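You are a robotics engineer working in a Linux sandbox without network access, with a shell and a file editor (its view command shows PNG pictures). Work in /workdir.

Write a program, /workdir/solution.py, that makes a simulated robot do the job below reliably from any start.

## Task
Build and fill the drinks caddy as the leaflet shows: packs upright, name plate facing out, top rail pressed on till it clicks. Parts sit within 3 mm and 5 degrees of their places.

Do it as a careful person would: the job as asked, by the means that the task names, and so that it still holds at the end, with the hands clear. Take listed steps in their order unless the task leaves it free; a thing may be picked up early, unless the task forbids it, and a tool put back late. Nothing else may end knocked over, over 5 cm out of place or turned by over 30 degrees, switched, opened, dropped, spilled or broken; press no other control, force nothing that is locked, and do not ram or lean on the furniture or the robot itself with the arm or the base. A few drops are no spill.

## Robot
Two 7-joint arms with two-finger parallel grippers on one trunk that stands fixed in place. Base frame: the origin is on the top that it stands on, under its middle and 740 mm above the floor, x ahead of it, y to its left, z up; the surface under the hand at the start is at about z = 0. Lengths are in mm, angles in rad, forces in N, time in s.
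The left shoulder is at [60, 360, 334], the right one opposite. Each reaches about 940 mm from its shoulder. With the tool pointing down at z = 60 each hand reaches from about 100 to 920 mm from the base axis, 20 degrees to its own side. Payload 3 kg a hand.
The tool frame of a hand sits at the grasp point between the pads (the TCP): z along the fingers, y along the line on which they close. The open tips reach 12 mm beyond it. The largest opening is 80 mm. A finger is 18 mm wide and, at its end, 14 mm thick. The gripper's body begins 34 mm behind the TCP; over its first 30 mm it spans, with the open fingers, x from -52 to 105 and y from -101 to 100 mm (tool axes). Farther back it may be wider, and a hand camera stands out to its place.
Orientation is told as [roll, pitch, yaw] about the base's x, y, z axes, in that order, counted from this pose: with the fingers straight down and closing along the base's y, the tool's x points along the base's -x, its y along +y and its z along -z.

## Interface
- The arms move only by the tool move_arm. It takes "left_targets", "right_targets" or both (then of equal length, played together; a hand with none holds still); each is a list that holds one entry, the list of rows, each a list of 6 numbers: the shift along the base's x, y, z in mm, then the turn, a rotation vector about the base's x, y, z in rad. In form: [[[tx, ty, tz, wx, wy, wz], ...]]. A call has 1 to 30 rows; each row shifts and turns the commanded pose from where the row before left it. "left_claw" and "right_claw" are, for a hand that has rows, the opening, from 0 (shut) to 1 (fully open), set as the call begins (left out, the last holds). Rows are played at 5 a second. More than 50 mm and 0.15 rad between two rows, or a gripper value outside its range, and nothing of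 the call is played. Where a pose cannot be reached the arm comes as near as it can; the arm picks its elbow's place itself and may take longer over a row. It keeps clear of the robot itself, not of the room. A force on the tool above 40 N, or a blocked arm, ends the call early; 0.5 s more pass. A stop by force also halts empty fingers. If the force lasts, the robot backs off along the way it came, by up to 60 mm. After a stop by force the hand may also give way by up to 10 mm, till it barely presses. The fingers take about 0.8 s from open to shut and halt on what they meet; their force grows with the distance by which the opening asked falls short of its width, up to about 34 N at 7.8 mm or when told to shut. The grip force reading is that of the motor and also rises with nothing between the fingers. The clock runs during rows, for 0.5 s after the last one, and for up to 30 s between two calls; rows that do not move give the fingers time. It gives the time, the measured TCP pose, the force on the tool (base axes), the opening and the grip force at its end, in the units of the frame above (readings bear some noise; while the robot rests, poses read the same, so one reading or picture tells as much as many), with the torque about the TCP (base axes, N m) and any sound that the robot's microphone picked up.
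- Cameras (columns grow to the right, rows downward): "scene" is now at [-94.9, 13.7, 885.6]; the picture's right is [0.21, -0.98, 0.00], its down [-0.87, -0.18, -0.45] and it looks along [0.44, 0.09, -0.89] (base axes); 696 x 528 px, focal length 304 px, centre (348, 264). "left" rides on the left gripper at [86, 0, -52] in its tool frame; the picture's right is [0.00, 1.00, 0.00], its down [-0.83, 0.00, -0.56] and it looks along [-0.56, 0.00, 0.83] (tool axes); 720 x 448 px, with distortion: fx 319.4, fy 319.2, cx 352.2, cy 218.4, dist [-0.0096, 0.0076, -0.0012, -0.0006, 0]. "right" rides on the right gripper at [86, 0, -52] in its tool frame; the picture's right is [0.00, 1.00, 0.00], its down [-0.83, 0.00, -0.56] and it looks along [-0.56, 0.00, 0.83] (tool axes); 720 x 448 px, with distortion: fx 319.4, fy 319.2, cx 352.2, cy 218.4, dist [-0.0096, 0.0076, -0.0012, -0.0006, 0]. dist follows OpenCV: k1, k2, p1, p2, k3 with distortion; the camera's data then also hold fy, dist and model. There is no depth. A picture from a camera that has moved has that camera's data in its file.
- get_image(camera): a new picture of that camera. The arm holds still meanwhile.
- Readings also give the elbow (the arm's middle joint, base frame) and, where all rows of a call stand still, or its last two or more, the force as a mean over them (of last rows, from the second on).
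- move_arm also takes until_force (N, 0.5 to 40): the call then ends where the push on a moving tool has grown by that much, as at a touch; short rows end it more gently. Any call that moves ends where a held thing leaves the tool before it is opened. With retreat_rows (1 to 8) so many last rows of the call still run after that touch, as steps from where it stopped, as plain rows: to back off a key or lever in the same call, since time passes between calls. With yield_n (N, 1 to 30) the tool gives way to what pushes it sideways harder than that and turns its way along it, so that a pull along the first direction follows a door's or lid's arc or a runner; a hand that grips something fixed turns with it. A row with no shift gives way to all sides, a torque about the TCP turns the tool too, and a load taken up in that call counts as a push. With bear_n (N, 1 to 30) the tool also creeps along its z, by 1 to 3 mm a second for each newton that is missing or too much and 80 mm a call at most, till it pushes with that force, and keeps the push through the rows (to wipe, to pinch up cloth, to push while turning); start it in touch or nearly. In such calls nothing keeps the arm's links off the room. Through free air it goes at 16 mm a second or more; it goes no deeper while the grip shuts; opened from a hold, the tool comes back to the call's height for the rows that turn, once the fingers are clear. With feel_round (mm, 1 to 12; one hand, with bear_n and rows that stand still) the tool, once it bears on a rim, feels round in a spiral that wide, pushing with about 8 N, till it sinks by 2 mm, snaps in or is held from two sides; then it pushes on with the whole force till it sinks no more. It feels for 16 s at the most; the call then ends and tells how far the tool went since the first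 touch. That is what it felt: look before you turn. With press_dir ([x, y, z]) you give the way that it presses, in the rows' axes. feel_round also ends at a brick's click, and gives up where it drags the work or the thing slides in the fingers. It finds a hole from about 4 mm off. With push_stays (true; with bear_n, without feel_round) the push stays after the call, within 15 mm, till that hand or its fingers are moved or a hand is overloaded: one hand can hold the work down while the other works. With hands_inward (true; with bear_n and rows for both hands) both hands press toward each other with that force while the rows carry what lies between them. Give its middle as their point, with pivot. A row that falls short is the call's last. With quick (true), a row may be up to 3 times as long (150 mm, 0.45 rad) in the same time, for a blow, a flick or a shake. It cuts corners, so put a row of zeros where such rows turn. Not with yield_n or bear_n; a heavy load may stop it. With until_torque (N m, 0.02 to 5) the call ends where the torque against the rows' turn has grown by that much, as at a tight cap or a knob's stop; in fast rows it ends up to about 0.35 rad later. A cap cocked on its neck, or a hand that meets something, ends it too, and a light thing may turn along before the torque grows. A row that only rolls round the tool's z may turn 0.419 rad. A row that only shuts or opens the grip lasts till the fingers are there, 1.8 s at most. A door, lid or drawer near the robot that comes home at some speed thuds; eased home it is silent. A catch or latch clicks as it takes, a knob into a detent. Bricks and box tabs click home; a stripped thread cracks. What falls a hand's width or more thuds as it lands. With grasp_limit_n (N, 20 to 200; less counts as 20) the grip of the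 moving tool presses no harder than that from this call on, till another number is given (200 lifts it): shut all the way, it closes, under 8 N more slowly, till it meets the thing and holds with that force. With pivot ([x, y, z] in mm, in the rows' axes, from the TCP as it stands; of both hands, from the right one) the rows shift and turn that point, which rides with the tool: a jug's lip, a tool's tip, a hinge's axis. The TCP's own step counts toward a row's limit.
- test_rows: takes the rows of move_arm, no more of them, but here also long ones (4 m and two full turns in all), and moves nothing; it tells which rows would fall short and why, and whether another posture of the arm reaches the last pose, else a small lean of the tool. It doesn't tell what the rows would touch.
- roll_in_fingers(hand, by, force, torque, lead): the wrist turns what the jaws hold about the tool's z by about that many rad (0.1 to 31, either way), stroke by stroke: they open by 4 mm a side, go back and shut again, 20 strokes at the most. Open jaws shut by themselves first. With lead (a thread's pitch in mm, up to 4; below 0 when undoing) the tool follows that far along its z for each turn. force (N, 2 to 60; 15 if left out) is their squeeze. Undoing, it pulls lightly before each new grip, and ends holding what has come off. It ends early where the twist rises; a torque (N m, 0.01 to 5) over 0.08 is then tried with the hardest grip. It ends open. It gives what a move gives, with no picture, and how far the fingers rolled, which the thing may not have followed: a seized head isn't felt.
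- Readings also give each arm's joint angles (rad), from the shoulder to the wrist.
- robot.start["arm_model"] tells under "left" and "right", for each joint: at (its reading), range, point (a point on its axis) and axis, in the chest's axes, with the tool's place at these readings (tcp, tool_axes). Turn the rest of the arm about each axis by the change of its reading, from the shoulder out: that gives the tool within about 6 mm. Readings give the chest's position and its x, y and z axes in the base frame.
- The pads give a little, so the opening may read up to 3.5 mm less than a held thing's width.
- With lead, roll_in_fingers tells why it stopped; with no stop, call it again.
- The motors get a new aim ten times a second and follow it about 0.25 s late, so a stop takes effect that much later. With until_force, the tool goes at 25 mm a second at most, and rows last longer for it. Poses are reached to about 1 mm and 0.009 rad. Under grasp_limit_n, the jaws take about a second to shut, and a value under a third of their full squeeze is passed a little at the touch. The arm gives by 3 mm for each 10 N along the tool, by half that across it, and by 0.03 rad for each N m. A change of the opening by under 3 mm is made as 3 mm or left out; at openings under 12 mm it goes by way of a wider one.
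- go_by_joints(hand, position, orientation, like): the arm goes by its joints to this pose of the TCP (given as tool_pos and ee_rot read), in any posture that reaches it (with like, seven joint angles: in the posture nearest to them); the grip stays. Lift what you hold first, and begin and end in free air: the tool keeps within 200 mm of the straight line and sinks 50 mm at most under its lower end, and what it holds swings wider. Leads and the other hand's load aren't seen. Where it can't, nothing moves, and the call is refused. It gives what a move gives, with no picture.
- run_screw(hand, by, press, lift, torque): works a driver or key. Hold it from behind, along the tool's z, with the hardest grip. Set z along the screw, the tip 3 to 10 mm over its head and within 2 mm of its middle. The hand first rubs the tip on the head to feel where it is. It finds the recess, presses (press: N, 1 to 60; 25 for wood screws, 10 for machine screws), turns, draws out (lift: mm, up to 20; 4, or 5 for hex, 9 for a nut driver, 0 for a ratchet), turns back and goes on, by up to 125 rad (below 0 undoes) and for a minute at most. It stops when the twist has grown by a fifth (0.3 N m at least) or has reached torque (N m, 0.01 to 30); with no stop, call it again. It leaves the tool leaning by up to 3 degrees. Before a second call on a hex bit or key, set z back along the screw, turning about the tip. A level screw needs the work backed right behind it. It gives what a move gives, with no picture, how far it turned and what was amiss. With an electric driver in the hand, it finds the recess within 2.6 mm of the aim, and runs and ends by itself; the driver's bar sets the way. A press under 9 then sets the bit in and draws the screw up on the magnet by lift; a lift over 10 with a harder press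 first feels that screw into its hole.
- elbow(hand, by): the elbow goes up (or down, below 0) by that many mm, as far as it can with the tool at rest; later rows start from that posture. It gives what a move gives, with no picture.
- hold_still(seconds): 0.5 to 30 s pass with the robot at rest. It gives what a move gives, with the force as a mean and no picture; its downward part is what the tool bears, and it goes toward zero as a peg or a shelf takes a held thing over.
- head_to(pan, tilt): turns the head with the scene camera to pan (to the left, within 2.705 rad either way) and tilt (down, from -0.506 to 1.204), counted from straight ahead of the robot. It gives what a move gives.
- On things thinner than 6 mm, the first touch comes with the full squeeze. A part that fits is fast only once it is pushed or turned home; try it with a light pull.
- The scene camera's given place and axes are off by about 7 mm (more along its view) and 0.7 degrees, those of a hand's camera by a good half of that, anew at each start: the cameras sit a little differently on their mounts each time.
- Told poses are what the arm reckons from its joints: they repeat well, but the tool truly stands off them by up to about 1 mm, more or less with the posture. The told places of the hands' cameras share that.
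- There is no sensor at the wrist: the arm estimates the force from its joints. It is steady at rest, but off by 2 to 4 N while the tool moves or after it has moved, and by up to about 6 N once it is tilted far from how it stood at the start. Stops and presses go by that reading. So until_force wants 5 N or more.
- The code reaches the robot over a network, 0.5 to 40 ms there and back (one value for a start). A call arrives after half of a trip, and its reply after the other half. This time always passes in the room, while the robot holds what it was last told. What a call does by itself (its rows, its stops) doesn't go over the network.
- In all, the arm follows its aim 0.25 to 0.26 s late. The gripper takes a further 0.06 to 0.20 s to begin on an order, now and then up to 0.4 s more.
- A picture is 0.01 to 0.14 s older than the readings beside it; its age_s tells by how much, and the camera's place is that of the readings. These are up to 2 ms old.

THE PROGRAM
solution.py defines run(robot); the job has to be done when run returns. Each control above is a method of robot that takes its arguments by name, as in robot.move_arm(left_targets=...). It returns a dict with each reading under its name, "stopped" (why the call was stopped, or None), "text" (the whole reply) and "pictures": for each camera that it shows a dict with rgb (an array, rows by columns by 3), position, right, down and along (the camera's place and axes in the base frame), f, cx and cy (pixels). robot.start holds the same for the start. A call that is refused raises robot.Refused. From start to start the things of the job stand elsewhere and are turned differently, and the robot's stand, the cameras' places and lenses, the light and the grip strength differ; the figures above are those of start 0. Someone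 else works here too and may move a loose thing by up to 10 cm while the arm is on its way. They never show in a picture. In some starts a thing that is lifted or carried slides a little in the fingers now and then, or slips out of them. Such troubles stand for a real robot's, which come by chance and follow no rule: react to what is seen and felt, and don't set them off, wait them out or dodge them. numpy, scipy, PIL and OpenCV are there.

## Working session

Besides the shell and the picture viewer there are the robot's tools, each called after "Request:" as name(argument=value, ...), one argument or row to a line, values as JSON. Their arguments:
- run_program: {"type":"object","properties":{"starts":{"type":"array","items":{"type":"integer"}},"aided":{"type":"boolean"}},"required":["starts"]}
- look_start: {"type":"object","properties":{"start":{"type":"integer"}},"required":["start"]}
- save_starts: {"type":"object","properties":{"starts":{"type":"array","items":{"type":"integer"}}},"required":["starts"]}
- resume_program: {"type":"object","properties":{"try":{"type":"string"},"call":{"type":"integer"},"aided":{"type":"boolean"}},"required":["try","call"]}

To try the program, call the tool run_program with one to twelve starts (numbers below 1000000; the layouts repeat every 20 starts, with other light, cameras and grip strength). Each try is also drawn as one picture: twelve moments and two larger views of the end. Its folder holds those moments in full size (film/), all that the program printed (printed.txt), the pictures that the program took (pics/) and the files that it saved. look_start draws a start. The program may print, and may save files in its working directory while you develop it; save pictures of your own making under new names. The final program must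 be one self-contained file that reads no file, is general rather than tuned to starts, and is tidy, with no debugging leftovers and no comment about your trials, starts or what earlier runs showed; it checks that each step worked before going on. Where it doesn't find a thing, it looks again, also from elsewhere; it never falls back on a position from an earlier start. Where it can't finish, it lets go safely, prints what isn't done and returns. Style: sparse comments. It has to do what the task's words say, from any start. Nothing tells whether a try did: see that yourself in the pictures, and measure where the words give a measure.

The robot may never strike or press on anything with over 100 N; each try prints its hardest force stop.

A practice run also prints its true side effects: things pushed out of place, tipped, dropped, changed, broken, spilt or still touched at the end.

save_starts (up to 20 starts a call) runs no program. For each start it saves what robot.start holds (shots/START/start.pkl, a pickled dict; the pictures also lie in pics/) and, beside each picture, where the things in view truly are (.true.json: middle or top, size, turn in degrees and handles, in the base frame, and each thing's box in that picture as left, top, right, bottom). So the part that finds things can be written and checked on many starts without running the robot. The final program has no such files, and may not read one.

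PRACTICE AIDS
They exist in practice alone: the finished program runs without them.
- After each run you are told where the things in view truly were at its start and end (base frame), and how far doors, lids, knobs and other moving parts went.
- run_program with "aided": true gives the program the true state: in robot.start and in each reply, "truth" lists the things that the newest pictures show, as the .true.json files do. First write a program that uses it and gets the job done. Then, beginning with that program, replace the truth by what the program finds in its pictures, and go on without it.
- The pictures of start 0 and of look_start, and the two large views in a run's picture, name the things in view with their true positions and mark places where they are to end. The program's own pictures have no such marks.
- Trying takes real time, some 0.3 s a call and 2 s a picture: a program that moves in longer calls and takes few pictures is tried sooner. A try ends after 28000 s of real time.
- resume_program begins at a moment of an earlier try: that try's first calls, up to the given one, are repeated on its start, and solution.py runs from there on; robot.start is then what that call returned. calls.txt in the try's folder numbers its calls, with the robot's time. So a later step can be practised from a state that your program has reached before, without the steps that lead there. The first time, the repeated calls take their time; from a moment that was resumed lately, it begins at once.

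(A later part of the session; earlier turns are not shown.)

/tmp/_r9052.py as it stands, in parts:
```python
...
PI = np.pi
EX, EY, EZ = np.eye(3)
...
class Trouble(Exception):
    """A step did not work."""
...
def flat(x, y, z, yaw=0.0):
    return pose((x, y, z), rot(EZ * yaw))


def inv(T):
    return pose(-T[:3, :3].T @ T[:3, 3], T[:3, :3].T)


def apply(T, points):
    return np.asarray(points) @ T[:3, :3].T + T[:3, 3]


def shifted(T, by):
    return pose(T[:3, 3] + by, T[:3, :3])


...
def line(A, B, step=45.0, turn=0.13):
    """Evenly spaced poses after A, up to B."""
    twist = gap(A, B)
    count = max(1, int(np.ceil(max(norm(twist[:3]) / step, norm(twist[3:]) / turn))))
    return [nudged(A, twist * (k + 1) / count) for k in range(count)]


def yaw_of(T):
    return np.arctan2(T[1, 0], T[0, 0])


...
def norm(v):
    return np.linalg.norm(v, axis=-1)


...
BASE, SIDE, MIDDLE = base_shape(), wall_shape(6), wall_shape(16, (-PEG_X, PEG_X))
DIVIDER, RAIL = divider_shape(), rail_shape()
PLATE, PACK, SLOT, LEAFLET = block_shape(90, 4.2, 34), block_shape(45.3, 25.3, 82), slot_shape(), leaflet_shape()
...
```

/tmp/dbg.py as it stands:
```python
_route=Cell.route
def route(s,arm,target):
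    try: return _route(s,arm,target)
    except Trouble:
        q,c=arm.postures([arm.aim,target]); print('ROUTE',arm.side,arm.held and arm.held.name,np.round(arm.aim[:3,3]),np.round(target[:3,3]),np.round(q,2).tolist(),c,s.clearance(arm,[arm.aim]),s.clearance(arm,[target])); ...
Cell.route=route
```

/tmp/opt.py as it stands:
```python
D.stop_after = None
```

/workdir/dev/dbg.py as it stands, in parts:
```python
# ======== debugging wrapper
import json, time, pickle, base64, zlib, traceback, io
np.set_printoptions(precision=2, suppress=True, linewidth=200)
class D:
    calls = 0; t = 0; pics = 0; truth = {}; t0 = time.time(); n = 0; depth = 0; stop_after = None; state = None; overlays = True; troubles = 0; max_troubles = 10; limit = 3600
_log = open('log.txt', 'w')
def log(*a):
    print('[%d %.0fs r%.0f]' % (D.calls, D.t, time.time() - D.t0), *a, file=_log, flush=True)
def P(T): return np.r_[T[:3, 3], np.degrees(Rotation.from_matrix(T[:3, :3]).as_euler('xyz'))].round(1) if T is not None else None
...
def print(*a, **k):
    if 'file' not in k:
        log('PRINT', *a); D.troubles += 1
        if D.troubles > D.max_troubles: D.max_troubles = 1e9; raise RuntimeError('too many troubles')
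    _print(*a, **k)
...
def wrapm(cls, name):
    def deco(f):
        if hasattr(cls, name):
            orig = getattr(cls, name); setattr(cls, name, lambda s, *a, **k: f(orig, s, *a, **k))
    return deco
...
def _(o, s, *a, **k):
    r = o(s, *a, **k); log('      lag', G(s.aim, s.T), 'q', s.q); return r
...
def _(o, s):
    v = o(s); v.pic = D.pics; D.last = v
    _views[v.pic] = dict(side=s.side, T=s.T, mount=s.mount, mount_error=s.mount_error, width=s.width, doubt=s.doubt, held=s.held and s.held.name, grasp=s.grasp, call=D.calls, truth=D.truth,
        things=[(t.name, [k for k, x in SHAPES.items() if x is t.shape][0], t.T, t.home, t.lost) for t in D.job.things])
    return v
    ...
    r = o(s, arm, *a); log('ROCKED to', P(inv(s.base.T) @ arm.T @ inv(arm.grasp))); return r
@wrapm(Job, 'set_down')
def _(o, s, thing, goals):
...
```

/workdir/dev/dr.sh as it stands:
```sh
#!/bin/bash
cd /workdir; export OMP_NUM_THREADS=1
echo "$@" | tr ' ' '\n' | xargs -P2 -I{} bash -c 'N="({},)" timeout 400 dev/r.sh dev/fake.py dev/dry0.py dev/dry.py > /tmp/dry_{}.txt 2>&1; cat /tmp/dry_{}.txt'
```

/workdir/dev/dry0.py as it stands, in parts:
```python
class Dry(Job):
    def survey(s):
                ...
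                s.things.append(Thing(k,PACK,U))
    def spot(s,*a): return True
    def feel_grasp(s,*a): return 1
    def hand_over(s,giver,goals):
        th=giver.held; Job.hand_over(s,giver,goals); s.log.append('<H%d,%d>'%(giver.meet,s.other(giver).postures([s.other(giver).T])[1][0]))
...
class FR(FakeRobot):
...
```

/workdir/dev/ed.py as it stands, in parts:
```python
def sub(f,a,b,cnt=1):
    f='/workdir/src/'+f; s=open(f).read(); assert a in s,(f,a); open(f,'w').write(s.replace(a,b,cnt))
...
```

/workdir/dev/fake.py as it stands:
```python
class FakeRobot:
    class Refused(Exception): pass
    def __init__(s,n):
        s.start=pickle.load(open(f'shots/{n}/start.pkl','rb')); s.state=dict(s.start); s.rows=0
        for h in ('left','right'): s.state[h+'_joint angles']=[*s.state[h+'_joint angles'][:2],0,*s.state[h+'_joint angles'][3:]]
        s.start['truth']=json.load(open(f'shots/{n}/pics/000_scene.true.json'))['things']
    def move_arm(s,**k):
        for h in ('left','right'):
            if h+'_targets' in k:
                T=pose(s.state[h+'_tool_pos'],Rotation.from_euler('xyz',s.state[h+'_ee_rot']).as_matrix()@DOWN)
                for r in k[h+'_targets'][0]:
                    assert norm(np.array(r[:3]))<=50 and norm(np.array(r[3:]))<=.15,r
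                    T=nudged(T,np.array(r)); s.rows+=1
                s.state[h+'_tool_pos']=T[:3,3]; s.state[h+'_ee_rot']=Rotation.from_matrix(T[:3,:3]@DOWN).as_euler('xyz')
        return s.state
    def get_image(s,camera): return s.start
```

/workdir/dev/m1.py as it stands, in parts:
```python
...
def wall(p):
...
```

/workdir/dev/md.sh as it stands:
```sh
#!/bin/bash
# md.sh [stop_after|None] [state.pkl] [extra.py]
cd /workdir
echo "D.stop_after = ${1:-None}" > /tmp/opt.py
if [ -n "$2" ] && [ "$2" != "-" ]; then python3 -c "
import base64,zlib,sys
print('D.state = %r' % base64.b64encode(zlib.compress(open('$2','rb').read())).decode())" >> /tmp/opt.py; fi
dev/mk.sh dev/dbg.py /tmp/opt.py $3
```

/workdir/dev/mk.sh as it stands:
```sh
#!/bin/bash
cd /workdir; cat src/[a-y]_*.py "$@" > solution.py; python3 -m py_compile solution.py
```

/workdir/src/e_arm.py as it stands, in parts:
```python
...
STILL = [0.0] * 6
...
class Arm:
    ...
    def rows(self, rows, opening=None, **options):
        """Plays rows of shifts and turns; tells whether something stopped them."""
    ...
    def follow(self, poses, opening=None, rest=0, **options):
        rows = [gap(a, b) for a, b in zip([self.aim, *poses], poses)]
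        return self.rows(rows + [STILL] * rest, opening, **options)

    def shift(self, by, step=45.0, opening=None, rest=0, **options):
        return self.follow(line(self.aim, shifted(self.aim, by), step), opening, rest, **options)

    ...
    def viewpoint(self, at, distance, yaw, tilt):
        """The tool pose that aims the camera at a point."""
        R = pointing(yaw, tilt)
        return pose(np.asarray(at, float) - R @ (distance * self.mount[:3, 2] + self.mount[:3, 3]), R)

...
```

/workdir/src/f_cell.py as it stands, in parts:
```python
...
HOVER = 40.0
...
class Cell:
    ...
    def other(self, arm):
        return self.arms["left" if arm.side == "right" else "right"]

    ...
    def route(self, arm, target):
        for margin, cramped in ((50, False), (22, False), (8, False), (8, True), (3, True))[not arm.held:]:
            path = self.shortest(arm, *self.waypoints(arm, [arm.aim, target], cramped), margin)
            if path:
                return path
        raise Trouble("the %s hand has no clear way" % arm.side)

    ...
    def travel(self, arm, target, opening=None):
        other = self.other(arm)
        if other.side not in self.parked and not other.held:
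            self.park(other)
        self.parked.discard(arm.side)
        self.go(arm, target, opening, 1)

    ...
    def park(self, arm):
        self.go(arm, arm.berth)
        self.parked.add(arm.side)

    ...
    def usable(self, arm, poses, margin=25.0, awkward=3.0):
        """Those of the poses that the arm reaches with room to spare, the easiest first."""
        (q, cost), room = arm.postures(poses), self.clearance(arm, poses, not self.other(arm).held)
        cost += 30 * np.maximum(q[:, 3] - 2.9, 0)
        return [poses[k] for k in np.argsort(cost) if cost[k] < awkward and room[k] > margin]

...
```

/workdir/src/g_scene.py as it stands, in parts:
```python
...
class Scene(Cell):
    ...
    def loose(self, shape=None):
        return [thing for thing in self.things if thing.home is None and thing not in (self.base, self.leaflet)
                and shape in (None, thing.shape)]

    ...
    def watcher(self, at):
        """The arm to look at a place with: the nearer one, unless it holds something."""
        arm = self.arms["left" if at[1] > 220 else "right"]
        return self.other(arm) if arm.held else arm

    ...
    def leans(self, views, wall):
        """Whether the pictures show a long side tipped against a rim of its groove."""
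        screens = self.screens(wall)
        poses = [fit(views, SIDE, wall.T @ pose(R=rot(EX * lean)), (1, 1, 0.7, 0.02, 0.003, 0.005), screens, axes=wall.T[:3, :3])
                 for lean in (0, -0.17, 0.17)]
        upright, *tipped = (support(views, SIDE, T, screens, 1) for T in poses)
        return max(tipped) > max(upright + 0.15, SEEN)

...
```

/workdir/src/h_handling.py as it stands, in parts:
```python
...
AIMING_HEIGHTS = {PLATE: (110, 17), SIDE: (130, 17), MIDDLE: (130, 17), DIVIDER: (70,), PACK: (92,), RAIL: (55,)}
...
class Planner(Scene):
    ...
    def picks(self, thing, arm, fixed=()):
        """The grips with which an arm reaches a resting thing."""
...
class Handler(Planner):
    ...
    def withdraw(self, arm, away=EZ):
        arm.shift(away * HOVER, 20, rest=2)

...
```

```bash
cd /workdir && cat src/c_vision.py src/d_search.py
```

```text
# ---------------------------------------------------------------- fitting shapes to pictures

PIXEL_NOISE, BLUR_NOISE, SURFACE_NOISE = 0.7, 0.5, 0.12
POSE_NOISE = np.array([0.4, 0.4, 0.4, 0.001, 0.001, 0.001])
MOUNT_NOISE = np.array([3, 3, 4, 0.007, 0.007, 0.007])
RESTING = np.array([8, 8, 0.7, 0.003, 0.003, 0.1])
ANYHOW = np.array([8, 8, 6, 0.1, 0.1, 0.1])


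def camera_pose(picture):
    axes = np.array([picture[k] for k in ("right", "down", "along")]).T
    return pose(picture["position"], Rotation.from_matrix(axes).as_matrix())


class View:
    """One picture of a hand camera, with the tool's pose when it was taken."""

    def __init__(self, picture, arm):
        self.arm, self.rgb = arm, picture["rgb"].astype(np.float32)
        # The readings tell the tool's place best, the picture's data its axes.
        self.tool = pose(arm.T[:3, 3], camera_pose(picture)[:3, :3] @ arm.mount[:3, :3].T)
        self.told = self.tool @ arm.mount
        self.f = np.array([picture["f"], picture.get("fy", picture["f"])])
        self.centre = np.array([picture["cx"], picture["cy"]])
        self.dist = np.array(picture.get("dist", np.zeros(5)), float)
        self.size = np.array(self.rgb.shape[1::-1])
        self.fingers = [(Shape(finger_boxes(arm.width) + GROW * (0.5 + arm.doubt)), self.tool)]

    @property
    def camera(self):
        return self.told @ self.arm.mount_error

    def project(self, points):
        c = apply(inv(self.camera), points)
        z = np.maximum(c[..., 2], 1.0)
        x, y = c[..., 0] / z, c[..., 1] / z
        r = np.minimum(x * x + y * y, 3.0)
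        k1, k2, p1, p2 = self.dist[:4]
        g = 1 + r * (k1 + r * k2)
        uv = np.stack([x * g + 2 * p1 * x * y + p2 * (r + 2 * x * x),
                       y * g + 2 * p2 * x * y + p1 * (r + 2 * y * y)], -1)
        return np.where(c[..., 2:] > 10, uv * self.f + self.centre, -1e3)

    def sample(self, uv):
        grid = uv.reshape(len(uv), -1, 2).astype(np.float32)
        return cv2.remap(self.rgb, grid, None, cv2.INTER_LINEAR, borderMode=cv2.BORDER_REPLICATE).reshape(uv.shape[:-1] + (3,))

    def frames(self, uv):
        return ((uv > 4) & (uv < self.size - 5)).all(-1)

    def open_at(self, uv):
        """Which pixels show something else than the fingers."""
        free = np.ones(self.rgb.shape[:2], np.uint8)
        for low, high in self.fingers[0][0].boxes + GROW:
            corners = self.project(apply(self.tool, np.where(CORNERS > 0, high, low)))
            cv2.fillConvexPoly(free, cv2.convexHull(corners.astype(np.int32)), 0)
        column, row = np.moveaxis(np.clip(uv, 0, self.size - 1).astype(int), -1, 0)
        return free[row, column] * self.frames(uv)

    def sees(self, points, screens=()):
        """Which points lie in the picture and behind neither the fingers nor a (shape, pose) of screens."""
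        ok = self.frames(self.project(points))
        for shape, T in [*self.fingers, *screens]:
            back = inv(T)
            ok[ok] = ~hidden(apply(back, self.camera[:3, 3]), apply(back, points[ok]), shape.boxes - GROW * 0.6)
        return ok


class Edges:
    """Contrast profiles across the visible edges of a shape, in one view."""
    STEP = 0.5

    def __init__(self, view, shape, T, reach, screens=()):
        R, camera = T[:3, :3], view.camera
        e = shape.outline(apply(inv(T), camera[:3, 3]))
        a, b = apply(T, e[:, :3]), apply(T, e[:, 3:6])
        ray = camera[:3, 3] - (a + b) / 2
        ray /= norm(ray)[:, None]
        facing = np.stack([(ray * (e[:, k:k + 3] @ R.T)).sum(1) for k in (6, 9)], 1)
        along = view.project(b) - view.project(a)
        ok = (facing.max(1) > 0.05) & (norm(along) > 2.5)
        ok &= view.sees(np.vstack([a, b]), [(shape, T), *screens]).reshape(2, -1).all(0)
        self.view, self.index, self.count = view, np.flatnonzero(ok), ok.sum()
        if not self.count:
            return
        e, a, b, along, facing = e[ok], a[ok], b[ok], along[ok], facing[ok]
        self.points, self.weight = (a + b) / 2, np.minimum(norm(along), 20) / 20
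        runs = np.abs(e[:, 3:6] - e[:, :3]).argmax(1)
        totals = np.bincount(runs, self.weight)
        self.share = self.weight * np.minimum(np.sqrt(totals.max() / totals[runs]), 4)
        normal = along[:, ::-1] * (1, -1) / norm(along)[:, None]
        c = apply(inv(camera), self.points)
        slope = normal * view.f / c[:, 2:]
        self.slope = np.c_[slope, -(slope * c[:, :2]).sum(1) / c[:, 2]] @ camera[:3, :3].T

        self.half = int(reach / self.STEP) + 2
        offsets = np.arange(-self.half - 2, self.half + 3) * self.STEP
        spots = view.project(a[:, None] + (b - a)[:, None] * np.linspace(0.05, 0.95, 9)[:, None])
        colour = view.sample(spots[:, :, None] + normal[:, None, None] * offsets[:, None]).mean(1)
        change = (colour[:, 4:] + colour[:, 3:-1] - colour[:, 1:-3] - colour[:, :-4]) / 3
        change /= colour.mean(2, keepdims=True).mean(1, keepdims=True) + 12
        grey = change.mean(2)
        tint = norm(change - grey[..., None])
        outward = np.array([(self.slope * (e[:, k:k + 3] @ R.T)).sum(1) for k in (6, 9)])
        self.outward, self.bulge = np.sign(outward).mean(0), outward.sum(0)
        sign = (-e[:, 12] * np.sign(outward[1]) * (facing[:, 0] > 0.05))[:, None]
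        grey = np.where(sign == 0, grey, np.maximum(grey * sign, 0))
        self.contrast = np.hypot(grey, np.where(sign == 0, 1.0, 0.5) * tint)
        self.response = self.contrast ** 2 / (self.contrast ** 2 + 0.04 ** 2)
        self.crest = self.response * (self.contrast / (cv2.dilate(self.contrast, np.ones((1, 9))) + 1e-6)) ** 2

    def jacobian(self, origin):
        return np.c_[self.slope, np.cross(self.points - origin, self.slope)]

    def score(self, origin, twists, slack):
        """Summed edge evidence, within slack pixels, with the shape moved by each twist."""
        crest = cv2.GaussianBlur(cv2.dilate(self.crest, np.ones((1, 2 * int(slack) + 1))), (0, 1), slack + 0.3)
        k = np.rint(twists @ self.jacobian(origin).T / self.STEP).astype(int)
        return crest[np.arange(self.count), np.clip(k + self.half, 0, 2 * self.half)] @ self.share

    def match(self, spread):
        """Offset in pixels to the likeliest contrast peak of each edge, and that peak's response."""
        c = self.contrast
        at = np.arange(1 - self.half, self.half) * self.STEP
        peak = (c[:, 1:-1] >= c[:, :-2]) & (c[:, 1:-1] > c[:, 2:])
        merit = peak * np.sqrt(c[:, 1:-1]) * np.exp(-0.5 * (at / spread) ** 2)
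        k, rows = merit.argmax(1), np.arange(self.count)
        lo, mid, hi = c[rows, k], c[rows, k + 1], c[rows, k + 2]
        fine = np.clip(0.5 * (lo - hi) / np.minimum(lo - 2 * mid + hi, -1e-9), -0.5, 0.5)
        return at[k] + fine * self.STEP, self.response[rows, k + 1] * peak[rows, k]

    def equations(self, origin, spread):
        """Normal equations for the shape's twist about origin, allowing for a blurred outline and the told pose's error."""
        offset, response = self.match(spread)
        w = np.sqrt(self.weight * self.share) * response * np.maximum(1 - (offset / (2 * spread)) ** 2, 0) ** 2 / PIXEL_NOISE ** 2
        J = self.jacobian(origin)
        N, noise = np.c_[J, self.outward, self.bulge], np.r_[POSE_NOISE, BLUR_NOISE, SURFACE_NOISE]
        shared = (J.T * w) @ N @ np.linalg.inv((N.T * w) @ N + np.diag(noise ** -2.0))
        K = (J.T - shared @ N.T) * w
        return K @ J, K @ offset


def edges_in(views, shape, T, reach, screens=()):
    return [edges for edges in (Edges(view, shape, T, reach, screens) for view in views) if edges.count > 2]


def support(views, shape, T, screens=(), swell=0):
    """The share of the shape's visible edges that the pictures bear out, with its outline up to swell steps off."""
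    found, total = edges_in(views, shape, T, 3, screens), 0
    for e in found:
        crest = cv2.dilate(e.crest, np.ones((1, 3)))
        total += max(crest[np.arange(e.count), e.half + (k * e.outward).astype(int)] @ e.share for k in range(-swell, swell + 1))
    return total / (sum(e.share.sum() for e in found) + 1.5)


def snap(views, shape, T, spans, screens=(), axes=np.eye(3)):
    """T moved to where the edges agree best, within spans (a twist's six limits, in axes)."""
    spans, turn = np.array(spans, float), np.kron(np.eye(2), axes)
    found = edges_in(views, shape, T, 0, screens)
    if not found:
        return T
    pace = np.abs(np.vstack([edges.jacobian(T[:3, 3]) for edges in found]) @ turn)
    found = edges_in(views, shape, T, np.percentile(pace @ spans, 90) + 3, screens)
    pace = np.percentile(pace, 95, axis=0)
    slack = 0.8
    while np.prod(2 * np.ceil(spans * pace / slack) + 1) > 4000:
        slack *= 1.15
    counts = np.ceil(spans * pace / slack)
    cell, best = spans / np.maximum(counts, 1), np.zeros((1, 6))
    while True:
        grid = np.stack(np.meshgrid(*[np.arange(-n, n + 1) for n in counts]), -1).reshape(-1, 6)
        twists = np.unique((best[:, None] + grid * cell).reshape(-1, 6).round(6), axis=0)
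        score = sum(edges.score(T[:3, 3], twists @ turn.T, slack) for edges in found)
        score *= 1 - 0.04 * norm(twists / (spans + 1e-9)) ** 2
        best = twists[np.argsort(-score)[:max(8, 2000 // 3 ** np.count_nonzero(spans))]]
        if slack < 1:
            return nudged(T, turn @ best[0])
        slack, cell, counts = slack / 2, cell / 2, np.minimum(counts, 1)


def fit(views, shape, T, sigmas=RESTING, screens=(), spreads=(2, 1.3, 1), prior=None, axes=np.eye(3)):
    """The pose that suits the edges best; sigmas (in axes) tell how far it may lie from the prior."""
    prior = T if prior is None else prior
    turn = np.kron(np.eye(2), axes)
    stiffness = turn @ np.diag(np.asarray(sigmas) ** -2.0) @ turn.T
    for spread in spreads:
        H, g = stiffness.copy(), stiffness @ gap(T, prior)
        for edges in edges_in(views, shape, T, 2 * spread + 1, screens):
            h, pull = edges.equations(T[:3, 3], spread)
            H, g = H + h, g + pull
        T = nudged(T, np.linalg.solve(H, g))
    return T


def calibrate(arm, views, thing):
    """Finds how the hand's camera truly sits, together with the pose of a resting thing."""
    shape, prior = thing.shape, thing.T
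    stiffness = np.r_[MOUNT_NOISE, RESTING] ** -2.0
    for spans in ((16, 16, 12, 0, 0, 0.04), (7, 7, 5, 0, 0, 0.02), (4, 4, 3, 0, 0, 0.01), None, None, None):
        H, g = np.diag(stiffness), stiffness * np.r_[gap(arm.mount_error, np.eye(4)), gap(thing.T, prior)]
        for view in views:
            T = thing.T
            if spans:
                T = fit([view], shape, snap([view], shape, T, spans), (5, 5, 5, 0.01, 0.01, 0.02))
            if support([view], shape, T) < 0.45:
                continue
            h, pull = Edges(view, shape, T, 3).equations(T[:3, 3], 1)
            R, arm_of_turn = view.camera[:3, :3], T[:3, 3] - view.camera[:3, 3]
            A = np.c_[-np.kron(np.eye(2), R), np.eye(6)]
            A[:3, 3:6] = -np.cross(R.T, arm_of_turn).T
            H, g = H + A.T @ h @ A, g + A.T @ (pull + h @ gap(thing.T, T))
        step = np.linalg.solve(H, g)
        arm.mount_error = arm.mount_error @ pose(step[:3], rot(step[3:6]))
        thing.T = nudged(thing.T, step[6:])


def pad_offset(views, width):
    """Where the middle between the pads shows in the tool's axes. The mean of the views blurs all else away."""
    blend, pads = copy.copy(views[0]), pads_shape(width)
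    blend.rgb, blend.fingers = np.mean([view.rgb for view in views], 0), []
    T = fit([blend], pads, snap([blend], pads, blend.tool, (3, 3, 3, 0, 0, 0)), (3, 3, 3, 0.002, 0.002, 0.002))
    return (inv(blend.tool) @ T)[:3, 3] * (support([blend], pads, T) > 0.5)


# ---------------------------------------------------------------- searching the pictures

DIRECTIONS = 24


def ridges(rgb):
    """For each direction, counted from down the rows, how clearly an edge runs that way at each pixel."""
    image = cv2.GaussianBlur(np.log(rgb + 12), (0, 0), 0.7)
    gx, gy = (cv2.Sobel(image, cv2.CV_32F, *order) / 8 for order in ((0, 1), (1, 0)))
    xx, xy, yy = (cv2.blur((a * b).mean(2), (2, 2)) for a, b in ((gx, gx), (gx, gy), (gy, gy)))
    scale = 1 / (0.5 * (xx + yy) + 0.5 * cv2.dilate(xx + yy, np.ones((3, 3))) + 0.03 ** 2)
    return [np.maximum(((yy - xx) * float(np.cos(angle)) - 2 * xy * float(np.sin(angle))) * scale, 0) ** 2
            for angle in np.arange(DIRECTIONS) * 2 * PI / DIRECTIONS]


class Level:
    """What the views agree to see in one level plane: edge strength by direction, on a grid."""

    def __init__(self, views, z, region, step, blur=3):
        self.z, self.step = z, step
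        self.xs, self.ys = (np.arange(lo, hi, step) for lo, hi in region)
        grid = np.stack(np.meshgrid(self.xs, self.ys, [z], indexing="ij"), -1)[:, :, 0]
        self.strength, count = np.zeros((DIRECTIONS,) + grid.shape[:2], np.float32), np.float32(0.7)
        for view in views:
            uv = view.project(grid)
            seen = cv2.erode(view.open_at(uv), np.ones((3, 3)))
            self.strength += [cv2.dilate(ridge * seen, np.ones((blur, blur))) for ridge in ridges(view.sample(uv))]
            count = count + seen
        self.strength /= count

    def match(self, lines, yaws):
        """For each grid point, how well an outline (rows of middle and direction) fits there at best, and its yaw."""
        lengthwise = np.abs(lines[:, 2 + np.abs(lines[:, 2:]).sum(0).argmax()]) > 0.5
        weights = np.where(lengthwise, 0.7 / lengthwise.sum(), 0.3 / (~lengthwise).sum()).astype(np.float32)
        pad = int(norm(lines[:, :2]).max() / self.step) + 2
        padded = np.pad(self.strength, ((0, 0), (pad, pad), (pad, pad)))
        rows, columns = self.strength.shape[1:]
        best, turned = np.zeros((2, rows, columns), np.float32)
        for yaw in yaws:
            R = rot(EZ * yaw)[:2, :2]
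            offsets = np.rint(lines[:, :2] @ R.T / self.step).astype(int) + pad
            kinds = np.rint((np.arctan2(lines[:, 3], lines[:, 2]) + yaw) / PI * DIRECTIONS).astype(int)
            score = np.zeros_like(best)
            for (i, j), k, weight in zip(offsets, kinds % DIRECTIONS, weights):
                score += weight * padded[k, i:i + rows, j:j + columns]
            turned[score > best] = yaw
            best = np.maximum(best, score)
        return best, turned

    def peaks(self, score, turned, count, half):
        """The best places, at most two within each outline of these half sizes."""
        size = 2 * int(4 / self.step) + 1
        i, j = np.nonzero((score >= cv2.dilate(score, np.ones((size, size)))) & (score > 0))
        found = []
        for k in np.argsort(-score[i, j])[:30 * count]:
            T = flat(self.xs[i[k]], self.ys[j[k]], self.z, turned[i[k], j[k]])
            if sum((np.abs(apply(inv(other), T[:3, 3])[:2]) < half + 4).all() for other in found) < 2:
                found.append(T)
            if len(found) == count:
                break
        return found


def top_outline(shape, R=np.eye(3)):
    """For a shape resting with axes R: the edges of its upper face, and the heights of that face and of its foot."""
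    a, b = shape.edges[:, :3] @ R.T, shape.edges[:, 3:6] @ R.T
    middle = (shape.lo + shape.hi) / 2 @ R.T
    level = np.abs(a[:, 2] - b[:, 2]) < 0.1
    top = a[level, 2].max()
    upper = level & (a[:, 2] > top - 0.5)
    lines = np.c_[((a + b) / 2 - middle)[upper, :2], ((b - a) / norm(b - a)[:, None])[upper, :2]]
    return lines, pose((-middle[0], -middle[1], -top), R), top - (np.array([shape.lo, shape.hi]) @ R[2]).min()


def candidates(views, shape, floor, region, count, R=np.eye(3), step=1.5, yaws=(0, PI), blur=3):
    """Poses where the shape may rest on the floor height, the likeliest first."""
    lines, below, height = top_outline(shape, R)
    reach = norm(lines[:, :2]).max()
    level = Level(views, floor + height, np.array(region) + (-reach, reach), step, blur)
    score, turned = level.match(lines[::len(lines) // 80 + 1], np.arange(*yaws, blur * step / reach))
    return [T @ below for T in level.peaks(score, turned, count, np.abs(lines[:, :2]).max(0))]


def likeness(view, strength, edges, poses):
    """For each pose, the summed strength along the edges that face the camera, and their number."""
    R, ray = poses[:, :3, :3].transpose(0, 2, 1), poses[:, None, :3, 3] - view.camera[:3, 3]
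    a, b = (edges[:, k:k + 3] @ R + poses[:, None, :3, 3] for k in (0, 3))
    eye = -ray @ poses[:, :3, :3]
    facing = np.minimum(*(((edges[:, :3] - eye) * edges[:, k:k + 3]).sum(2) for k in (6, 9))) < 0
    a, b = view.project(a), view.project(b)
    kind = np.rint(np.arctan2(*np.moveaxis(b - a, -1, 0)) / PI * DIRECTIONS).astype(int) % DIRECTIONS
    column, row = np.moveaxis(np.clip((a + b) / 2, 0, view.size - 1).astype(int), -1, 0)
    value = strength[kind, row, column] * (facing & view.frames((a + b) / 2))
    return np.array([value.sum(1), (value != 0).sum(1)])


def hunt(views, strengths, shape, poses, sway, count):
    """The poses that suit the edges best, found by letting the better of many stray in their own axes, less in each round."""
    random, middle, outline = np.random.default_rng(0), pose((shape.lo + shape.hi) / 2), shape.outline(1e4 * EY)
    for slack in (6, 4, 3, 2, 1):
        edges, total = outline[::len(outline) // (40 + 240 // slack) + 1], 0
        for view, strength in zip(views, strengths):
            strength = np.array([cv2.blur(cv2.dilate(ridge, np.ones((slack + 1,) * 2)), (slack,) * 2) for ridge in strength])
            strength -= np.array([cv2.blur(ridge, (41, 41)) for ridge in strength]) + 0.05
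            total += np.hstack([likeness(view, strength, edges, poses[k:k + 2000]) for k in range(0, len(poses), 2000)])
        poses = distinct(shape, poses[np.argsort(-total[0] / np.sqrt(total[1] + 10))[:3000]], 100 if slack > 1 else count)
        if slack > 1:
            twists = random.normal(size=(100, len(poses), 6)) * sway * slack / 6
            twists[0] = 0
            poses = (poses @ twisted(middle, twists) @ inv(middle)).reshape(-1, 4, 4)
    return poses


def distinct(shape, poses, count, apart=4.0):
    """The first poses that each put the shape's corners somewhere else."""
    corners = np.where(CORNERS > 0, shape.hi, shape.lo) @ poses[:, :3, :3].transpose(0, 2, 1) + poses[:, None, :3, 3]
    kept, left = [], np.ones(len(poses), bool)
    while left.any() and len(kept) < count:
        kept.append(left.argmax())
        left &= norm(corners - corners[kept[-1]]).max(1) > apart
    return poses[kept]


def overlaps(shape, T, others, by=2.0):
    """Whether the shape at T cuts into one of the others. On its edge, it may reach into a groove of the base."""
    leeway = GROOVE_DEPTH * np.hypot(T[2, 0], T[2, 2]) * (shape is not PACK)
    return any(separation(solids(shape.boxes, T), solids(other.boxes, at), 1) < -by - leeway * (other is BASE) for other, at in others)


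def polish(views, shape, T, screens, may_lean):
    """The pose near T that the pictures bear out best, after its support."""
    T = fit(views, shape, snap(views, shape, T, (3, 3, 1.5, 0, 0, 0.02), screens), RESTING, screens)
    score = support(views, shape, T, screens)
    if may_lean and score > 0.35:
        turn = 18 / np.max(shape.hi - shape.lo)
        leant = fit(views, shape, snap(views, shape, T, (3, 3, 3, turn, turn, turn), screens), ANYHOW, screens)
        if support(views, shape, leant, screens) > score + 0.05:
            return support(views, shape, leant, screens), leant
    return score, T


def search(views, shape, region, count, floors, rests, screens):
    """Up to count poses where the pictures show the shape, apart from the screens and each other, after their supports."""
    rough = [fit(views, shape, T, spreads=(3, 2, 1.3, 1)) for floor in floors for R in rests
             for T in candidates(views, shape, floor, region, 2 * count + 2, R)]
    kept = []
    for T in sorted(rough, key=lambda T: -support(views, shape, T)):
        if len(kept) < count and not overlaps(shape, T, screens + kept):
            kept.append((shape, T))
    found = [polish(views, shape, T, [*screens, *kept[:k], *kept[k + 1:]], len(rests) > 1) for k, (_, T) in enumerate(kept)]
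    found.sort(key=lambda item: -item[0])
    return [(score, T) for k, (score, T) in enumerate(found)
            if not overlaps(shape, T, [*screens, *((shape, better) for _, better in found[:k])], 3)]


def unclaimed(view, screens):
    """Which pixels show neither the fingers nor an edge or the print of one of the screens."""
    free = view.open_at(np.moveaxis(np.indices(view.size), 0, -1)).T.copy()
    for shape, T in screens:
        if shape in (PACK, LEAFLET, PLATE):
            points = view.project(apply(T, np.random.default_rng(0).uniform(shape.lo, shape.hi, (2000, 3))))
            if view.frames(points).any():
                cv2.fillConvexPoly(free, cv2.convexHull(points[view.frames(points)].astype(np.int32)), 0)
        edges = shape.outline(apply(inv(T), view.camera[:3, 3]))[Edges(view, shape, T, 0, screens).index, :6]
        cv2.polylines(free, view.project(apply(T, edges.reshape(-1, 2, 3))).round().astype(np.int32), False, 0, 3)
    return free


def along_lines(view, strength, ends):
    """The mean strength along lines in a picture, given by their ends."""
    kind = np.rint(np.arctan2(*(ends[:, 1] - ends[:, 0]).T) / PI * DIRECTIONS).astype(int) % DIRECTIONS
    uv = np.linspace(ends[:, 0], ends[:, 1], 9)
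    column, row = np.moveaxis(np.clip(uv, 0, view.size - 1).astype(int), -1, 0)
    return np.sqrt(strength[kind, row, column] * view.frames(uv)).mean(0) ** 2


def segments(view, strength):
    """The straight edges of a picture, as the rays to their two ends."""
    grey = np.log(view.rgb.mean(2) / 12 + 1) * 82
    ends = cv2.createLineSegmentDetector().detect(grey.astype(np.uint8))[0].reshape(-1, 2, 2)
    ends = ends[(norm(ends[:, 1] - ends[:, 0]) > 12) & (along_lines(view, strength, ends) > 0.1)]
    return np.insert((ends - view.centre) / view.f, 2, 1, axis=2) @ view.camera[:3, :3].T


def straight_edges(views, strengths):
    """The ends of edges in space, the clearest first: for each edge of a picture, the one that all views bear out best."""
    strengths = [np.array([cv2.dilate(ridge, np.ones((2, 2))) for ridge in strength]) for strength in strengths]
    cameras, found, merits = [(view.camera[:3, 3], segments(view, s)) for view, s in zip(views, strengths)], [], []
    for a, rays in cameras:
        b = np.vstack([np.tile(b, (len(theirs), 1)) for b, theirs in cameras if b is not a])
        theirs = np.vstack([theirs for b, theirs in cameras if b is not a])
        normals = np.cross(theirs[:, 0], theirs[:, 1])
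        ends = a + np.moveaxis((normals * (b - a)).sum(1) / (rays @ normals.T), 2, 1)[..., None] * rays[:, None]
        middles = ends.mean(2) - b
        between = (np.cross(theirs[:, 0], middles) * np.cross(middles, theirs[:, 1])).sum(2) > 0
        ok, merit = between & ((ends[..., 2] > -4) & (ends[..., 2] < 160)).all(2), np.zeros(between.shape)
        merit[ok] = sum(along_lines(view, strength, view.project(ends[ok])) for view, strength in zip(views, strengths))
        found.append(ends[np.arange(len(ends)), merit.argmax(1)])
        merits.append(merit.max(1))
    found = np.vstack(found)
    return found[np.argsort(-np.hstack(merits) ** 2 * np.sqrt(np.minimum(norm(found[:, 1] - found[:, 0]), 60)))]


def unexplained(edges, region, known, count):
    """The first edges in a region that differ from each other and belong to none of the known solids."""
    lo, hi = np.array([*region, (2.5, 130)]).T
    edges, kept = edges[((edges > lo) & (edges < hi)).all((1, 2))], []
    while len(edges) and len(kept) < count:
        dots = solids(np.repeat(np.linspace(*edges[0], 3)[:, None], 2, 1), np.eye(4))
        if separations(dots, known, 5).max() > 2:
            kept.append(edges[0])
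        edges = edges[np.minimum(norm(edges - edges[0]).max(1), norm(edges - edges[0, ::-1]).max(1)) > 8]
    return kept


def poses_along(shape, a, b):
    """The poses above the table that put one of the shape's long edges on the line from a to b."""
    lo, hi = body_of(shape)
    k, length = (hi - lo).argmax(), norm(b - a)
    axis, corners = np.eye(3)[k], np.where(CORNERS > 0, hi, lo)
    starts = [corner + axis * slide for corner in corners[CORNERS[:, k] <= 0] for slide in np.arange(-3, hi[k] - lo[k] - length + 7, 4)]
    line_up = Rotation.align_vectors([b - a], [axis])[0].as_matrix()
    rolled = np.array([pose(a, line_up @ rot(axis * roll)) for roll in np.arange(0, 2 * PI, 0.15)])
    poses = (rolled[:, None] @ np.reshape([pose(-start) for start in starts], (-1, 4, 4))).reshape(-1, 4, 4)
    return poses[(poses[:, 2, :3] @ corners.T).min(1) + poses[:, 2, 3] > -2.5]


def search_fallen(views, shape, region, screens, floors):
    """Poses, at any slant, where the pictures show the shape apart from the screens, after their supports."""
    known = np.vstack([solids(other.boxes, T) for other, T in screens + floors])
    strengths = [np.array(ridges(view.rgb)) * unclaimed(view, screens) for view in views]
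    poses = [poses_along(shape, *ends) for ends in unexplained(straight_edges(views, strengths), region, known, 25)]
    if not sum(map(len, poses)):
        return []
    lo, hi = body_of(shape)
    sway = np.r_[2.5, 2.5, 2.5, 4 / np.maximum(norm((hi - lo) * (1 - np.eye(3))), 40)]
    found = []
    for T in hunt(views, strengths, shape, np.vstack(poses), sway, 20):
        if not overlaps(shape, T, screens + floors, 4):
            T = fit(views, shape, T, ANYHOW, screens, (3, 2, 1.3, 1, 1))
            found.append((support(views, shape, T, screens), T))
    return sorted(found, key=lambda item: -item[0])


def patches(views, shape, T, axis, side, screens):
    """One face of a block as each view shows it: colours at about 2 mm, which of them are seen, and how squarely."""
    half = (shape.hi - shape.lo) / 2
    spans = [np.linspace(2 - h, h - 2, int(h)) for h in np.delete(half, axis)]
    grid = np.insert(np.stack(np.meshgrid(*spans, indexing="ij"), -1), axis, side * half[axis], -1)
    points = apply(T, grid + shape.lo + half)
    for view in views:
        ray = view.camera[:3, 3] - points.mean((0, 1))
        facing = side * ray @ T[:3, axis] / norm(ray)
        if facing > 0.25:
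            seen = view.sees(points.reshape(-1, 3), screens).reshape(points.shape[:2])
            if seen.mean() > 0.3:
                yield view.sample(view.project(points)), seen, facing


def tint_of(views, T, screens):
    """A pack's colour, as the logarithms of red and of blue over green."""
    total, weight = np.zeros(2), 1e-6
    for axis, side in itertools.product(range(3), (-1, 1)):
        for rgb, seen, facing in patches(views, PACK, T, axis, side, screens):
            w = facing ** 2 * np.sqrt(seen.sum())
            total += w * np.median(np.log((rgb[seen][:, [0, 2]] + 5) / (rgb[seen][:, 1:2] + 5)), 0)
            weight += w
    return total / weight


def uprightness(views, T, screens):
    """Above 0 where the cup that is printed on a pack's wide faces lies in the half that T takes for the lower."""
    votes = []
    for side in (-1, 1):
        for rgb, seen, facing in patches(views, PACK, T, 1, side, screens):
            if seen[3:-3, 14:27].mean() > 0.9:
                grey = np.log(rgb.mean(2) + 8)
                ink = np.abs(grey[9:14].mean(0) - (grey[:2].mean(0) + grey[-2:].mean(0)) / 2)
                lower, upper = ink[13:18].mean(), ink[-18:-13].mean()
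                votes.append(facing * (lower - upper) / (lower + upper + 0.1))
    return sum(votes)


def lettering(views, T, side, screens):
    """How strongly one face of the name plate is printed above and below its middle, or None if no view shows it."""
    marks = []
    for rgb, seen, _ in patches(views, PLATE, T, 1, side, screens):
        if seen[5:-5, 4:13].mean() > 0.8:
            ink = np.abs(np.diff(np.log(rgb.mean(2) + 8), axis=0))[5:-5].mean(0)
            marks.append((ink[9:13].mean(), ink[4:8].mean()))
    return max(marks, key=max, default=None)
```

```bash
cd /workdir && cat > /tmp/e.py <<'EOF'
from ed import *
sub('dev/dry0.py', "    def spot(s,*a): return True\n", "    def spot(s,*a): return True\n    def leans(s,*a): return False\n")
sub('dev/dbg.py', "max_troubles = 10; limit = 3600", "max_troubles = 60; limit = 7000")
sub('dev/dbg.py', "import json, time, pickle, base64, zlib, traceback, io\n", "import json, time, pickle, base64, zlib, traceback, io, warnings\nwarnings.filterwarnings('ignore', 'Gimbal')\n")
sub('dev/dbg.py', "@wrapm(Job, 'set_down')", "@wrapm(Job, 'right')\ndef _(o, s, arm, wall): log('RIGHT WALL', arm.side, P(wall.home), len(s.picks(wall, arm))); o(s, arm, wall)\n@wrapm(Job, 'set_down')")
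EOF
cat dev/ed.py; PYTHONPATH=dev python3 /tmp/e.py; time dev/dr.sh 3 12
```

```text
def sub(f,a,b,cnt=1):
    f='/workdir/src/'+f; s=open(f).read(); assert a in s,(f,a); open(f,'w').write(s.replace(a,b,cnt))
def between(f,a,b,new):
    f='/workdir/src/'+f; s=open(f).read(); i=s.index(a); j=s.index(b,i+1) if b else len(s); open(f,'w').write(s[:i]+new+s[j:])
12 rows 2053 190s coc/L(0.0;c0)>asidenam/L(0.6;c7)>0.6;0 lon/L(0.4,x-84;c4)>0.4;0 lon/L(0.4;c1)>0.4;0 mid/L(0.2,x-28;c4)>0.2;1 div/L(0.4;c4)>0.4;0 div/L(0.2;c4)>0.2;0 div/L(0.2;c2)>0.2;0 div(0.4;c3)>0.4;0 cha(0.2;c0)>asidediv/L(0.4;c3)>0.4;0 mal/L(0.4;c2)>0.4;0 cha/L(0.4;c1)>0.4;0 cof/L(0.2;c1)>0.2;0 ber/L(0.2;c1)>0.2;0 min/L(0.6;c2)>0.6;0 lem(0.2;c9)<H0,0>>0.8;0 coc/L(0.4;c2)>0.4;0 ora/L(0.6;c10)>asideora/L(0.2;c2)>0.2;0 top/L(0.4;c2)>0.4;0 
3 rows 2035 221s ber/L(0.0;c0)>asidenam(0.8,x32;c8)>0.8;1 lon/L(0.2,x-28;c3)>0.2;0 lon/L(0.6;c2)>0.6;0 mid/L(0.2;c2)>0.2;0 div(0.4;c3)>0.4;0 div(0.2;c1)>0.2;0 div(0.2;c3)>0.2;0 cha(0.2;c0)>asidediv/L(0.2;c2)>0.2;0 div/L(0.2;c2)>0.2;0 ber/L(0.2;c1)>0.2;0 cha/L(0.2;c0)>0.2;0 mal/L(0.2;c1)>0.2;0 coc/L(0.0;c1)>asidecof/L(0.2;c0)>0.2;0 ora/L(0.4;c2)>0.4;0 coc/L(0.4;c1)>0.4;0 lem(0.4;c7)<H0,0>>0.2;0 min/L(0.2;c1)>0.2;0 top/L(0.2;c0)>0.2;0 Traceback (most recent call last):
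  File "/tmp/e.py", line 2, in <module>
    sub('dev/dry0.py', "    def spot(s,*a): return True\n", "    def spot(s,*a): return True\n    def leans(s,*a): return False\n")
    ~~~^^^^^^^^^^^^^^^^^^^^^^^^^^^^^^^^^^^^^^^^^^^^^^^^^^^^^^^^^^^^^^^^^^^^^^^^^^^^^^^^^^^^^^^^^^^^^^^^^^^^^^^^^^^^^^^^^^^^^^^^^^^^
  File "/workdir/dev/ed.py", line 2, in sub
    f='/workdir/src/'+f; s=open(f).read(); assert a in s,(f,a); open(f,'w').write(s.replace(a,b,cnt))
                           ~~~~^^^
FileNotFoundError: [Errno 2] No such file or directory: '/workdir/src/dev/dry0.py'

real	3m43.867s
user	6m22.784s
sys	0m20.943s
```

```bash
cd /workdir && cat > /tmp/e.py <<'EOF'
from ed import *
sub('../dev/dbg.py', "max_troubles = 10; limit = 3600", "max_troubles = 60; limit = 6000")
sub('../dev/dbg.py', "import json, time, pickle, base64, zlib, traceback, io\n", "import json, time, pickle, base64, zlib, traceback, io, warnings\nwarnings.filterwarnings('ignore', 'Gimbal')\n")
sub('../dev/dbg.py', "@wrapm(Job, 'set_down')", "@wrapm(Job, 'right')\ndef _(o, s, arm, wall): log('RIGHT WALL', arm.side, P(wall.home), len(s.picks(wall, arm))); o(s, arm, wall)\n@wrapm(Job, 'set_down')")
EOF
PYTHONPATH=dev python3 /tmp/e.py; cat dev/dry.py dev/r.sh dev/lg.sh; sed -n 1,60p dev/fake.py
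```

```text
_p=print
def print(*a,**k):
    _p(*a,**k)
    if 'no grip' in str(a) or 'could not' in str(a) or 'cannot' in str(a): raise KeyError(str(a))
for n in eval(os.environ.get('N','range(20)')):
    t0=time.time(); r=FR(n); j=Dry(r); j.n=n; j.log=[]; j.alt=0; j.flip=int(os.environ.get('F',1))
    try: j.work(); j.finish()
    except (Trouble,KeyError) as e: _p('FAIL')
    _p(n,'rows',r.rows,'%.0fs'%(time.time()-t0),''.join(j.log),flush=True)
#!/bin/bash
cd /workdir; cat src/[a-y]_*.py dev/dv.py "$@" > /tmp/_r$$.py; python3 /tmp/_r$$.py; rm /tmp/_r$$.py
#!/bin/bash
# lg.sh run_start [from] [to] : key lines
grep -nE "INSTALL|TAKE|PRINT|CHECKED|HANDOVER|INSPECT|inspected|FIND AGAIN|found again|DRAG|dragged|DROPPED|lettering|PLATE|LAY|SET DOWN|TAMP|UNFOLD|STRAIGHTEN|limit at" /workdir/runs/$1/log.txt | awk -F: -v a=${2:-0} -v b=${3:-99999} '$1>=a && $1<=b' | cut -c1-${W:-200}
class FakeRobot:
    class Refused(Exception): pass
    def __init__(s,n):
        s.start=pickle.load(open(f'shots/{n}/start.pkl','rb')); s.state=dict(s.start); s.rows=0
        for h in ('left','right'): s.state[h+'_joint angles']=[*s.state[h+'_joint angles'][:2],0,*s.state[h+'_joint angles'][3:]]
        s.start['truth']=json.load(open(f'shots/{n}/pics/000_scene.true.json'))['things']
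    def move_arm(s,**k):
        for h in ('left','right'):
            if h+'_targets' in k:
                T=pose(s.state[h+'_tool_pos'],Rotation.from_euler('xyz',s.state[h+'_ee_rot']).as_matrix()@DOWN)
                for r in k[h+'_targets'][0]:
                    assert norm(np.array(r[:3]))<=50 and norm(np.array(r[3:]))<=.15,r
                    T=nudged(T,np.array(r)); s.rows+=1
                s.state[h+'_tool_pos']=T[:3,3]; s.state[h+'_ee_rot']=Rotation.from_matrix(T[:3,:3]@DOWN).as_euler('xyz')
        return s.state
    def get_image(s,camera): return s.start
```

```bash
cd /workdir && cat > /tmp/t.py <<'EOF'
for n in range(20):
    r=FR(n); j=Dry(r); j.n=n; j.log=[]; j.alt=0; j.flip=1; j.survey()
    for t,h in zip(j.loose(SIDE)+j.loose(MIDDLE)+j.loose(PLATE),[flat(0,-41,10),flat(0,41,10),flat(0,0,10),flat(0,-61,10)]):
        t.home=h; t.T=j.base.T@h
    out=[]
    for w in [t for t in j.things if t.shape is SIDE]:
        for a in j.arms.values():
            p=j.picks(w,a); out.append('%s %d c%.0f'%(a.side[0],len(p),p[0].cost if p else -1))
    # plate viewpoints
    pl=[t for t in j.things if t.shape is PLATE][0]; arm=j.watcher(pl.middle)
    poses=j.usable(arm,[arm.viewpoint(pl.middle,d,y,t) for d in (220,270) for y in np.arange(16)*PI/8 for t in (-0.2,0,0.15,0.3)],15)
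    m=[-pl.T[:3,1]@(apply(T,arm.mount[:3,3])-pl.middle)/norm(apply(T,arm.mount[:3,3])-pl.middle) for T in poses]
    print(n,j.base.T[:2,3].round(),round(np.degrees(yaw_of(j.base.T))),out,arm.side,len(poses),np.sort(m)[-3:].round(2))
EOF
dev/r.sh dev/fake.py dev/dry0.py /tmp/t.py
```

```text
0 [294. 171.] -90 ['l 26 c5', 'r 16 c5', 'l 74 c3', 'r 53 c1'] right 26 [0.27 0.29 0.51]
1 [289. 185.] -89 ['l 21 c5', 'r 11 c5', 'l 68 c4', 'r 48 c2'] right 19 [0.27 0.29 0.29]
2 [246.  75.] -6 ['l 72 c2', 'r 73 c2', 'l 64 c4', 'r 60 c2'] right 104 [0.63 0.63 0.71]
3 [293. 180.] -90 ['l 22 c5', 'r 11 c5', 'l 73 c3', 'r 52 c2'] right 25 [0.27 0.27 0.29]
4 [329. 180.] 130 ['l 47 c3', 'r 50 c1', 'l 47 c4', 'r 53 c2'] right 99 [0.68 0.71 0.71]
5 [232.  89.] -157 ['l 48 c5', 'r 25 c6', 'l 81 c3', 'r 89 c1'] right 30 [0.27 0.27 0.29]
6 [243.  84.] 155 ['l 41 c4', 'r 49 c2', 'l 70 c3', 'r 74 c2'] right 76 [0.53 0.67 0.67]
7 [242. 185.] -87 ['l 17 c5', 'r 7 c7', 'l 39 c4', 'r 23 c4'] right 10 [0.04 0.04 0.31]
8 [258. 196.] 178 ['l 23 c5', 'r 24 c6', 'l 48 c4', 'r 44 c4'] left 8 [0.03 0.03 0.3 ]
9 [322. 213.] -178 ['l 31 c4', 'r 32 c4', 'l 59 c3', 'r 60 c2'] left 28 [0.49 0.49 0.65]
10 [300. 208.] -177 ['l 29 c5', 'r 27 c5', 'l 60 c4', 'r 58 c2'] left 21 [0.24 0.24 0.48]
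11 [318. 184.] -96 ['l 28 c5', 'r 16 c5', 'l 80 c3', 'r 74 c1'] right 31 [0.28 0.29 0.29]
12 [236. 184.] -161 ['l 18 c6', 'r 11 c8', 'l 57 c4', 'r 44 c4'] left 4 [-0.64 -0.47 -0.23]
13 [293. 187.] 6 ['l 56 c4', 'r 52 c2', 'l 40 c4', 'r 37 c5'] right 96 [0.69 0.71 0.71]
14 [298. 180.] -88 ['l 25 c5', 'r 19 c5', 'l 78 c3', 'r 55 c1'] right 25 [0.29 0.3  0.3 ]
15 [293. 180.] -90 ['l 22 c5', 'r 11 c5', 'l 73 c3', 'r 48 c2'] right 23 [0.27 0.27 0.29]
16 [274. 189.] -165 ['l 25 c5', 'r 22 c6', 'l 70 c4', 'r 58 c2'] left 8 [-0.19 -0.19  0.09]
17 [298. 159.] 179 ['l 36 c4', 'r 37 c3', 'l 79 c3', 'r 73 c1'] right 39 [0.4  0.51 0.51]
18 [258.  92.] -31 ['l 56 c3', 'r 57 c1', 'l 53 c4', 'r 58 c2'] right 105 [0.69 0.69 0.71]
19 [305. 182.] 83 ['l 63 c3', 'r 57 c1', 'l 28 c4', 'r 9 c5'] right 105 [0.69 0.71 0.71]
```

```bash
cd /workdir && cat > dev/slip2.py <<'EOF'

# ---- test: let parts fall on the way to the caddy, and tip a wall
D.rng = None; D.dropped = []; D.aiming = False; D.tipped = False
DROPS = {PLATE: .4, SIDE: .3, MIDDLE: .6, DIVIDER: .18, PACK: .1, RAIL: .6}
def _rng(s):
    if D.rng is None: D.rng = np.random.default_rng(int(abs(s.base.T[0, 3]) * 1e6))
    return D.rng
@wrapm(Job, 'aim')
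def _(o, s, arm, home, trusting=False):
    rng = _rng(s); thing = arm.held
    if thing not in D.dropped and rng.random() < DROPS[thing.shape]:
        D.dropped.append(thing); other = s.other(arm)
        if other.side not in s.parked and not other.held: s.park(other)
        s.parked.discard(arm.side)
        path = s.route(arm, shifted(s.base.T @ home, EZ * AIMING_HEIGHTS[thing.shape][0]) @ arm.grasp)
        k = max(1, int(len(path) * rng.uniform(0.25, 1)))
        arm.follow(path[:k])
        arm.held = None
        arm.follow(path[k:k + 1], arm.opening + 14, rest=1)
        thing.T = arm.T @ inv(arm.grasp); thing.lost = True
        log('DROPPED', thing.name, k, 'of', len(path), P(thing.T), 'on base', P(inv(s.base.T) @ thing.T))
        raise Trouble('test drop')
    thing in D.dropped or D.dropped.append(thing)
    return o(s, arm, home, trusting)
@wrapm(Job, 'install')
def _(o, s, thing, homes):
    rng = _rng(s)
    if thing.shape is DIVIDER and not D.tipped:
        D.tipped = True
        if rng.random() < 0.4:
            wall = [t for t in s.things if t.shape is SIDE][int(rng.integers(2))]; arm = s.arms['left']
            grip = s.picks(wall, arm)[0]
            top = shifted(wall.T @ grip.grasp, EZ * (SIDE.hi[2] + 3 - grip.grasp[2, 3]))
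            s.travel(arm, shifted(top, EZ * HOVER), 14); arm.follow(line(arm.aim, top, 5), until_force=10)
            arm.shift(s.base.T[:3, 1] * np.sign(wall.home[1, 3]) * 11, 1.5, until_force=8); arm.rows([STILL], 31); s.withdraw(arm)
            log('DROPPED (tipped) wall', P(wall.home))
    return o(s, thing, homes)
EOF
sed -i 's/TAMP|/TAMP|RIGHT WALL|/' dev/lg.sh; dev/md.sh None - dev/slip2.py
```

```text
(no output)
```

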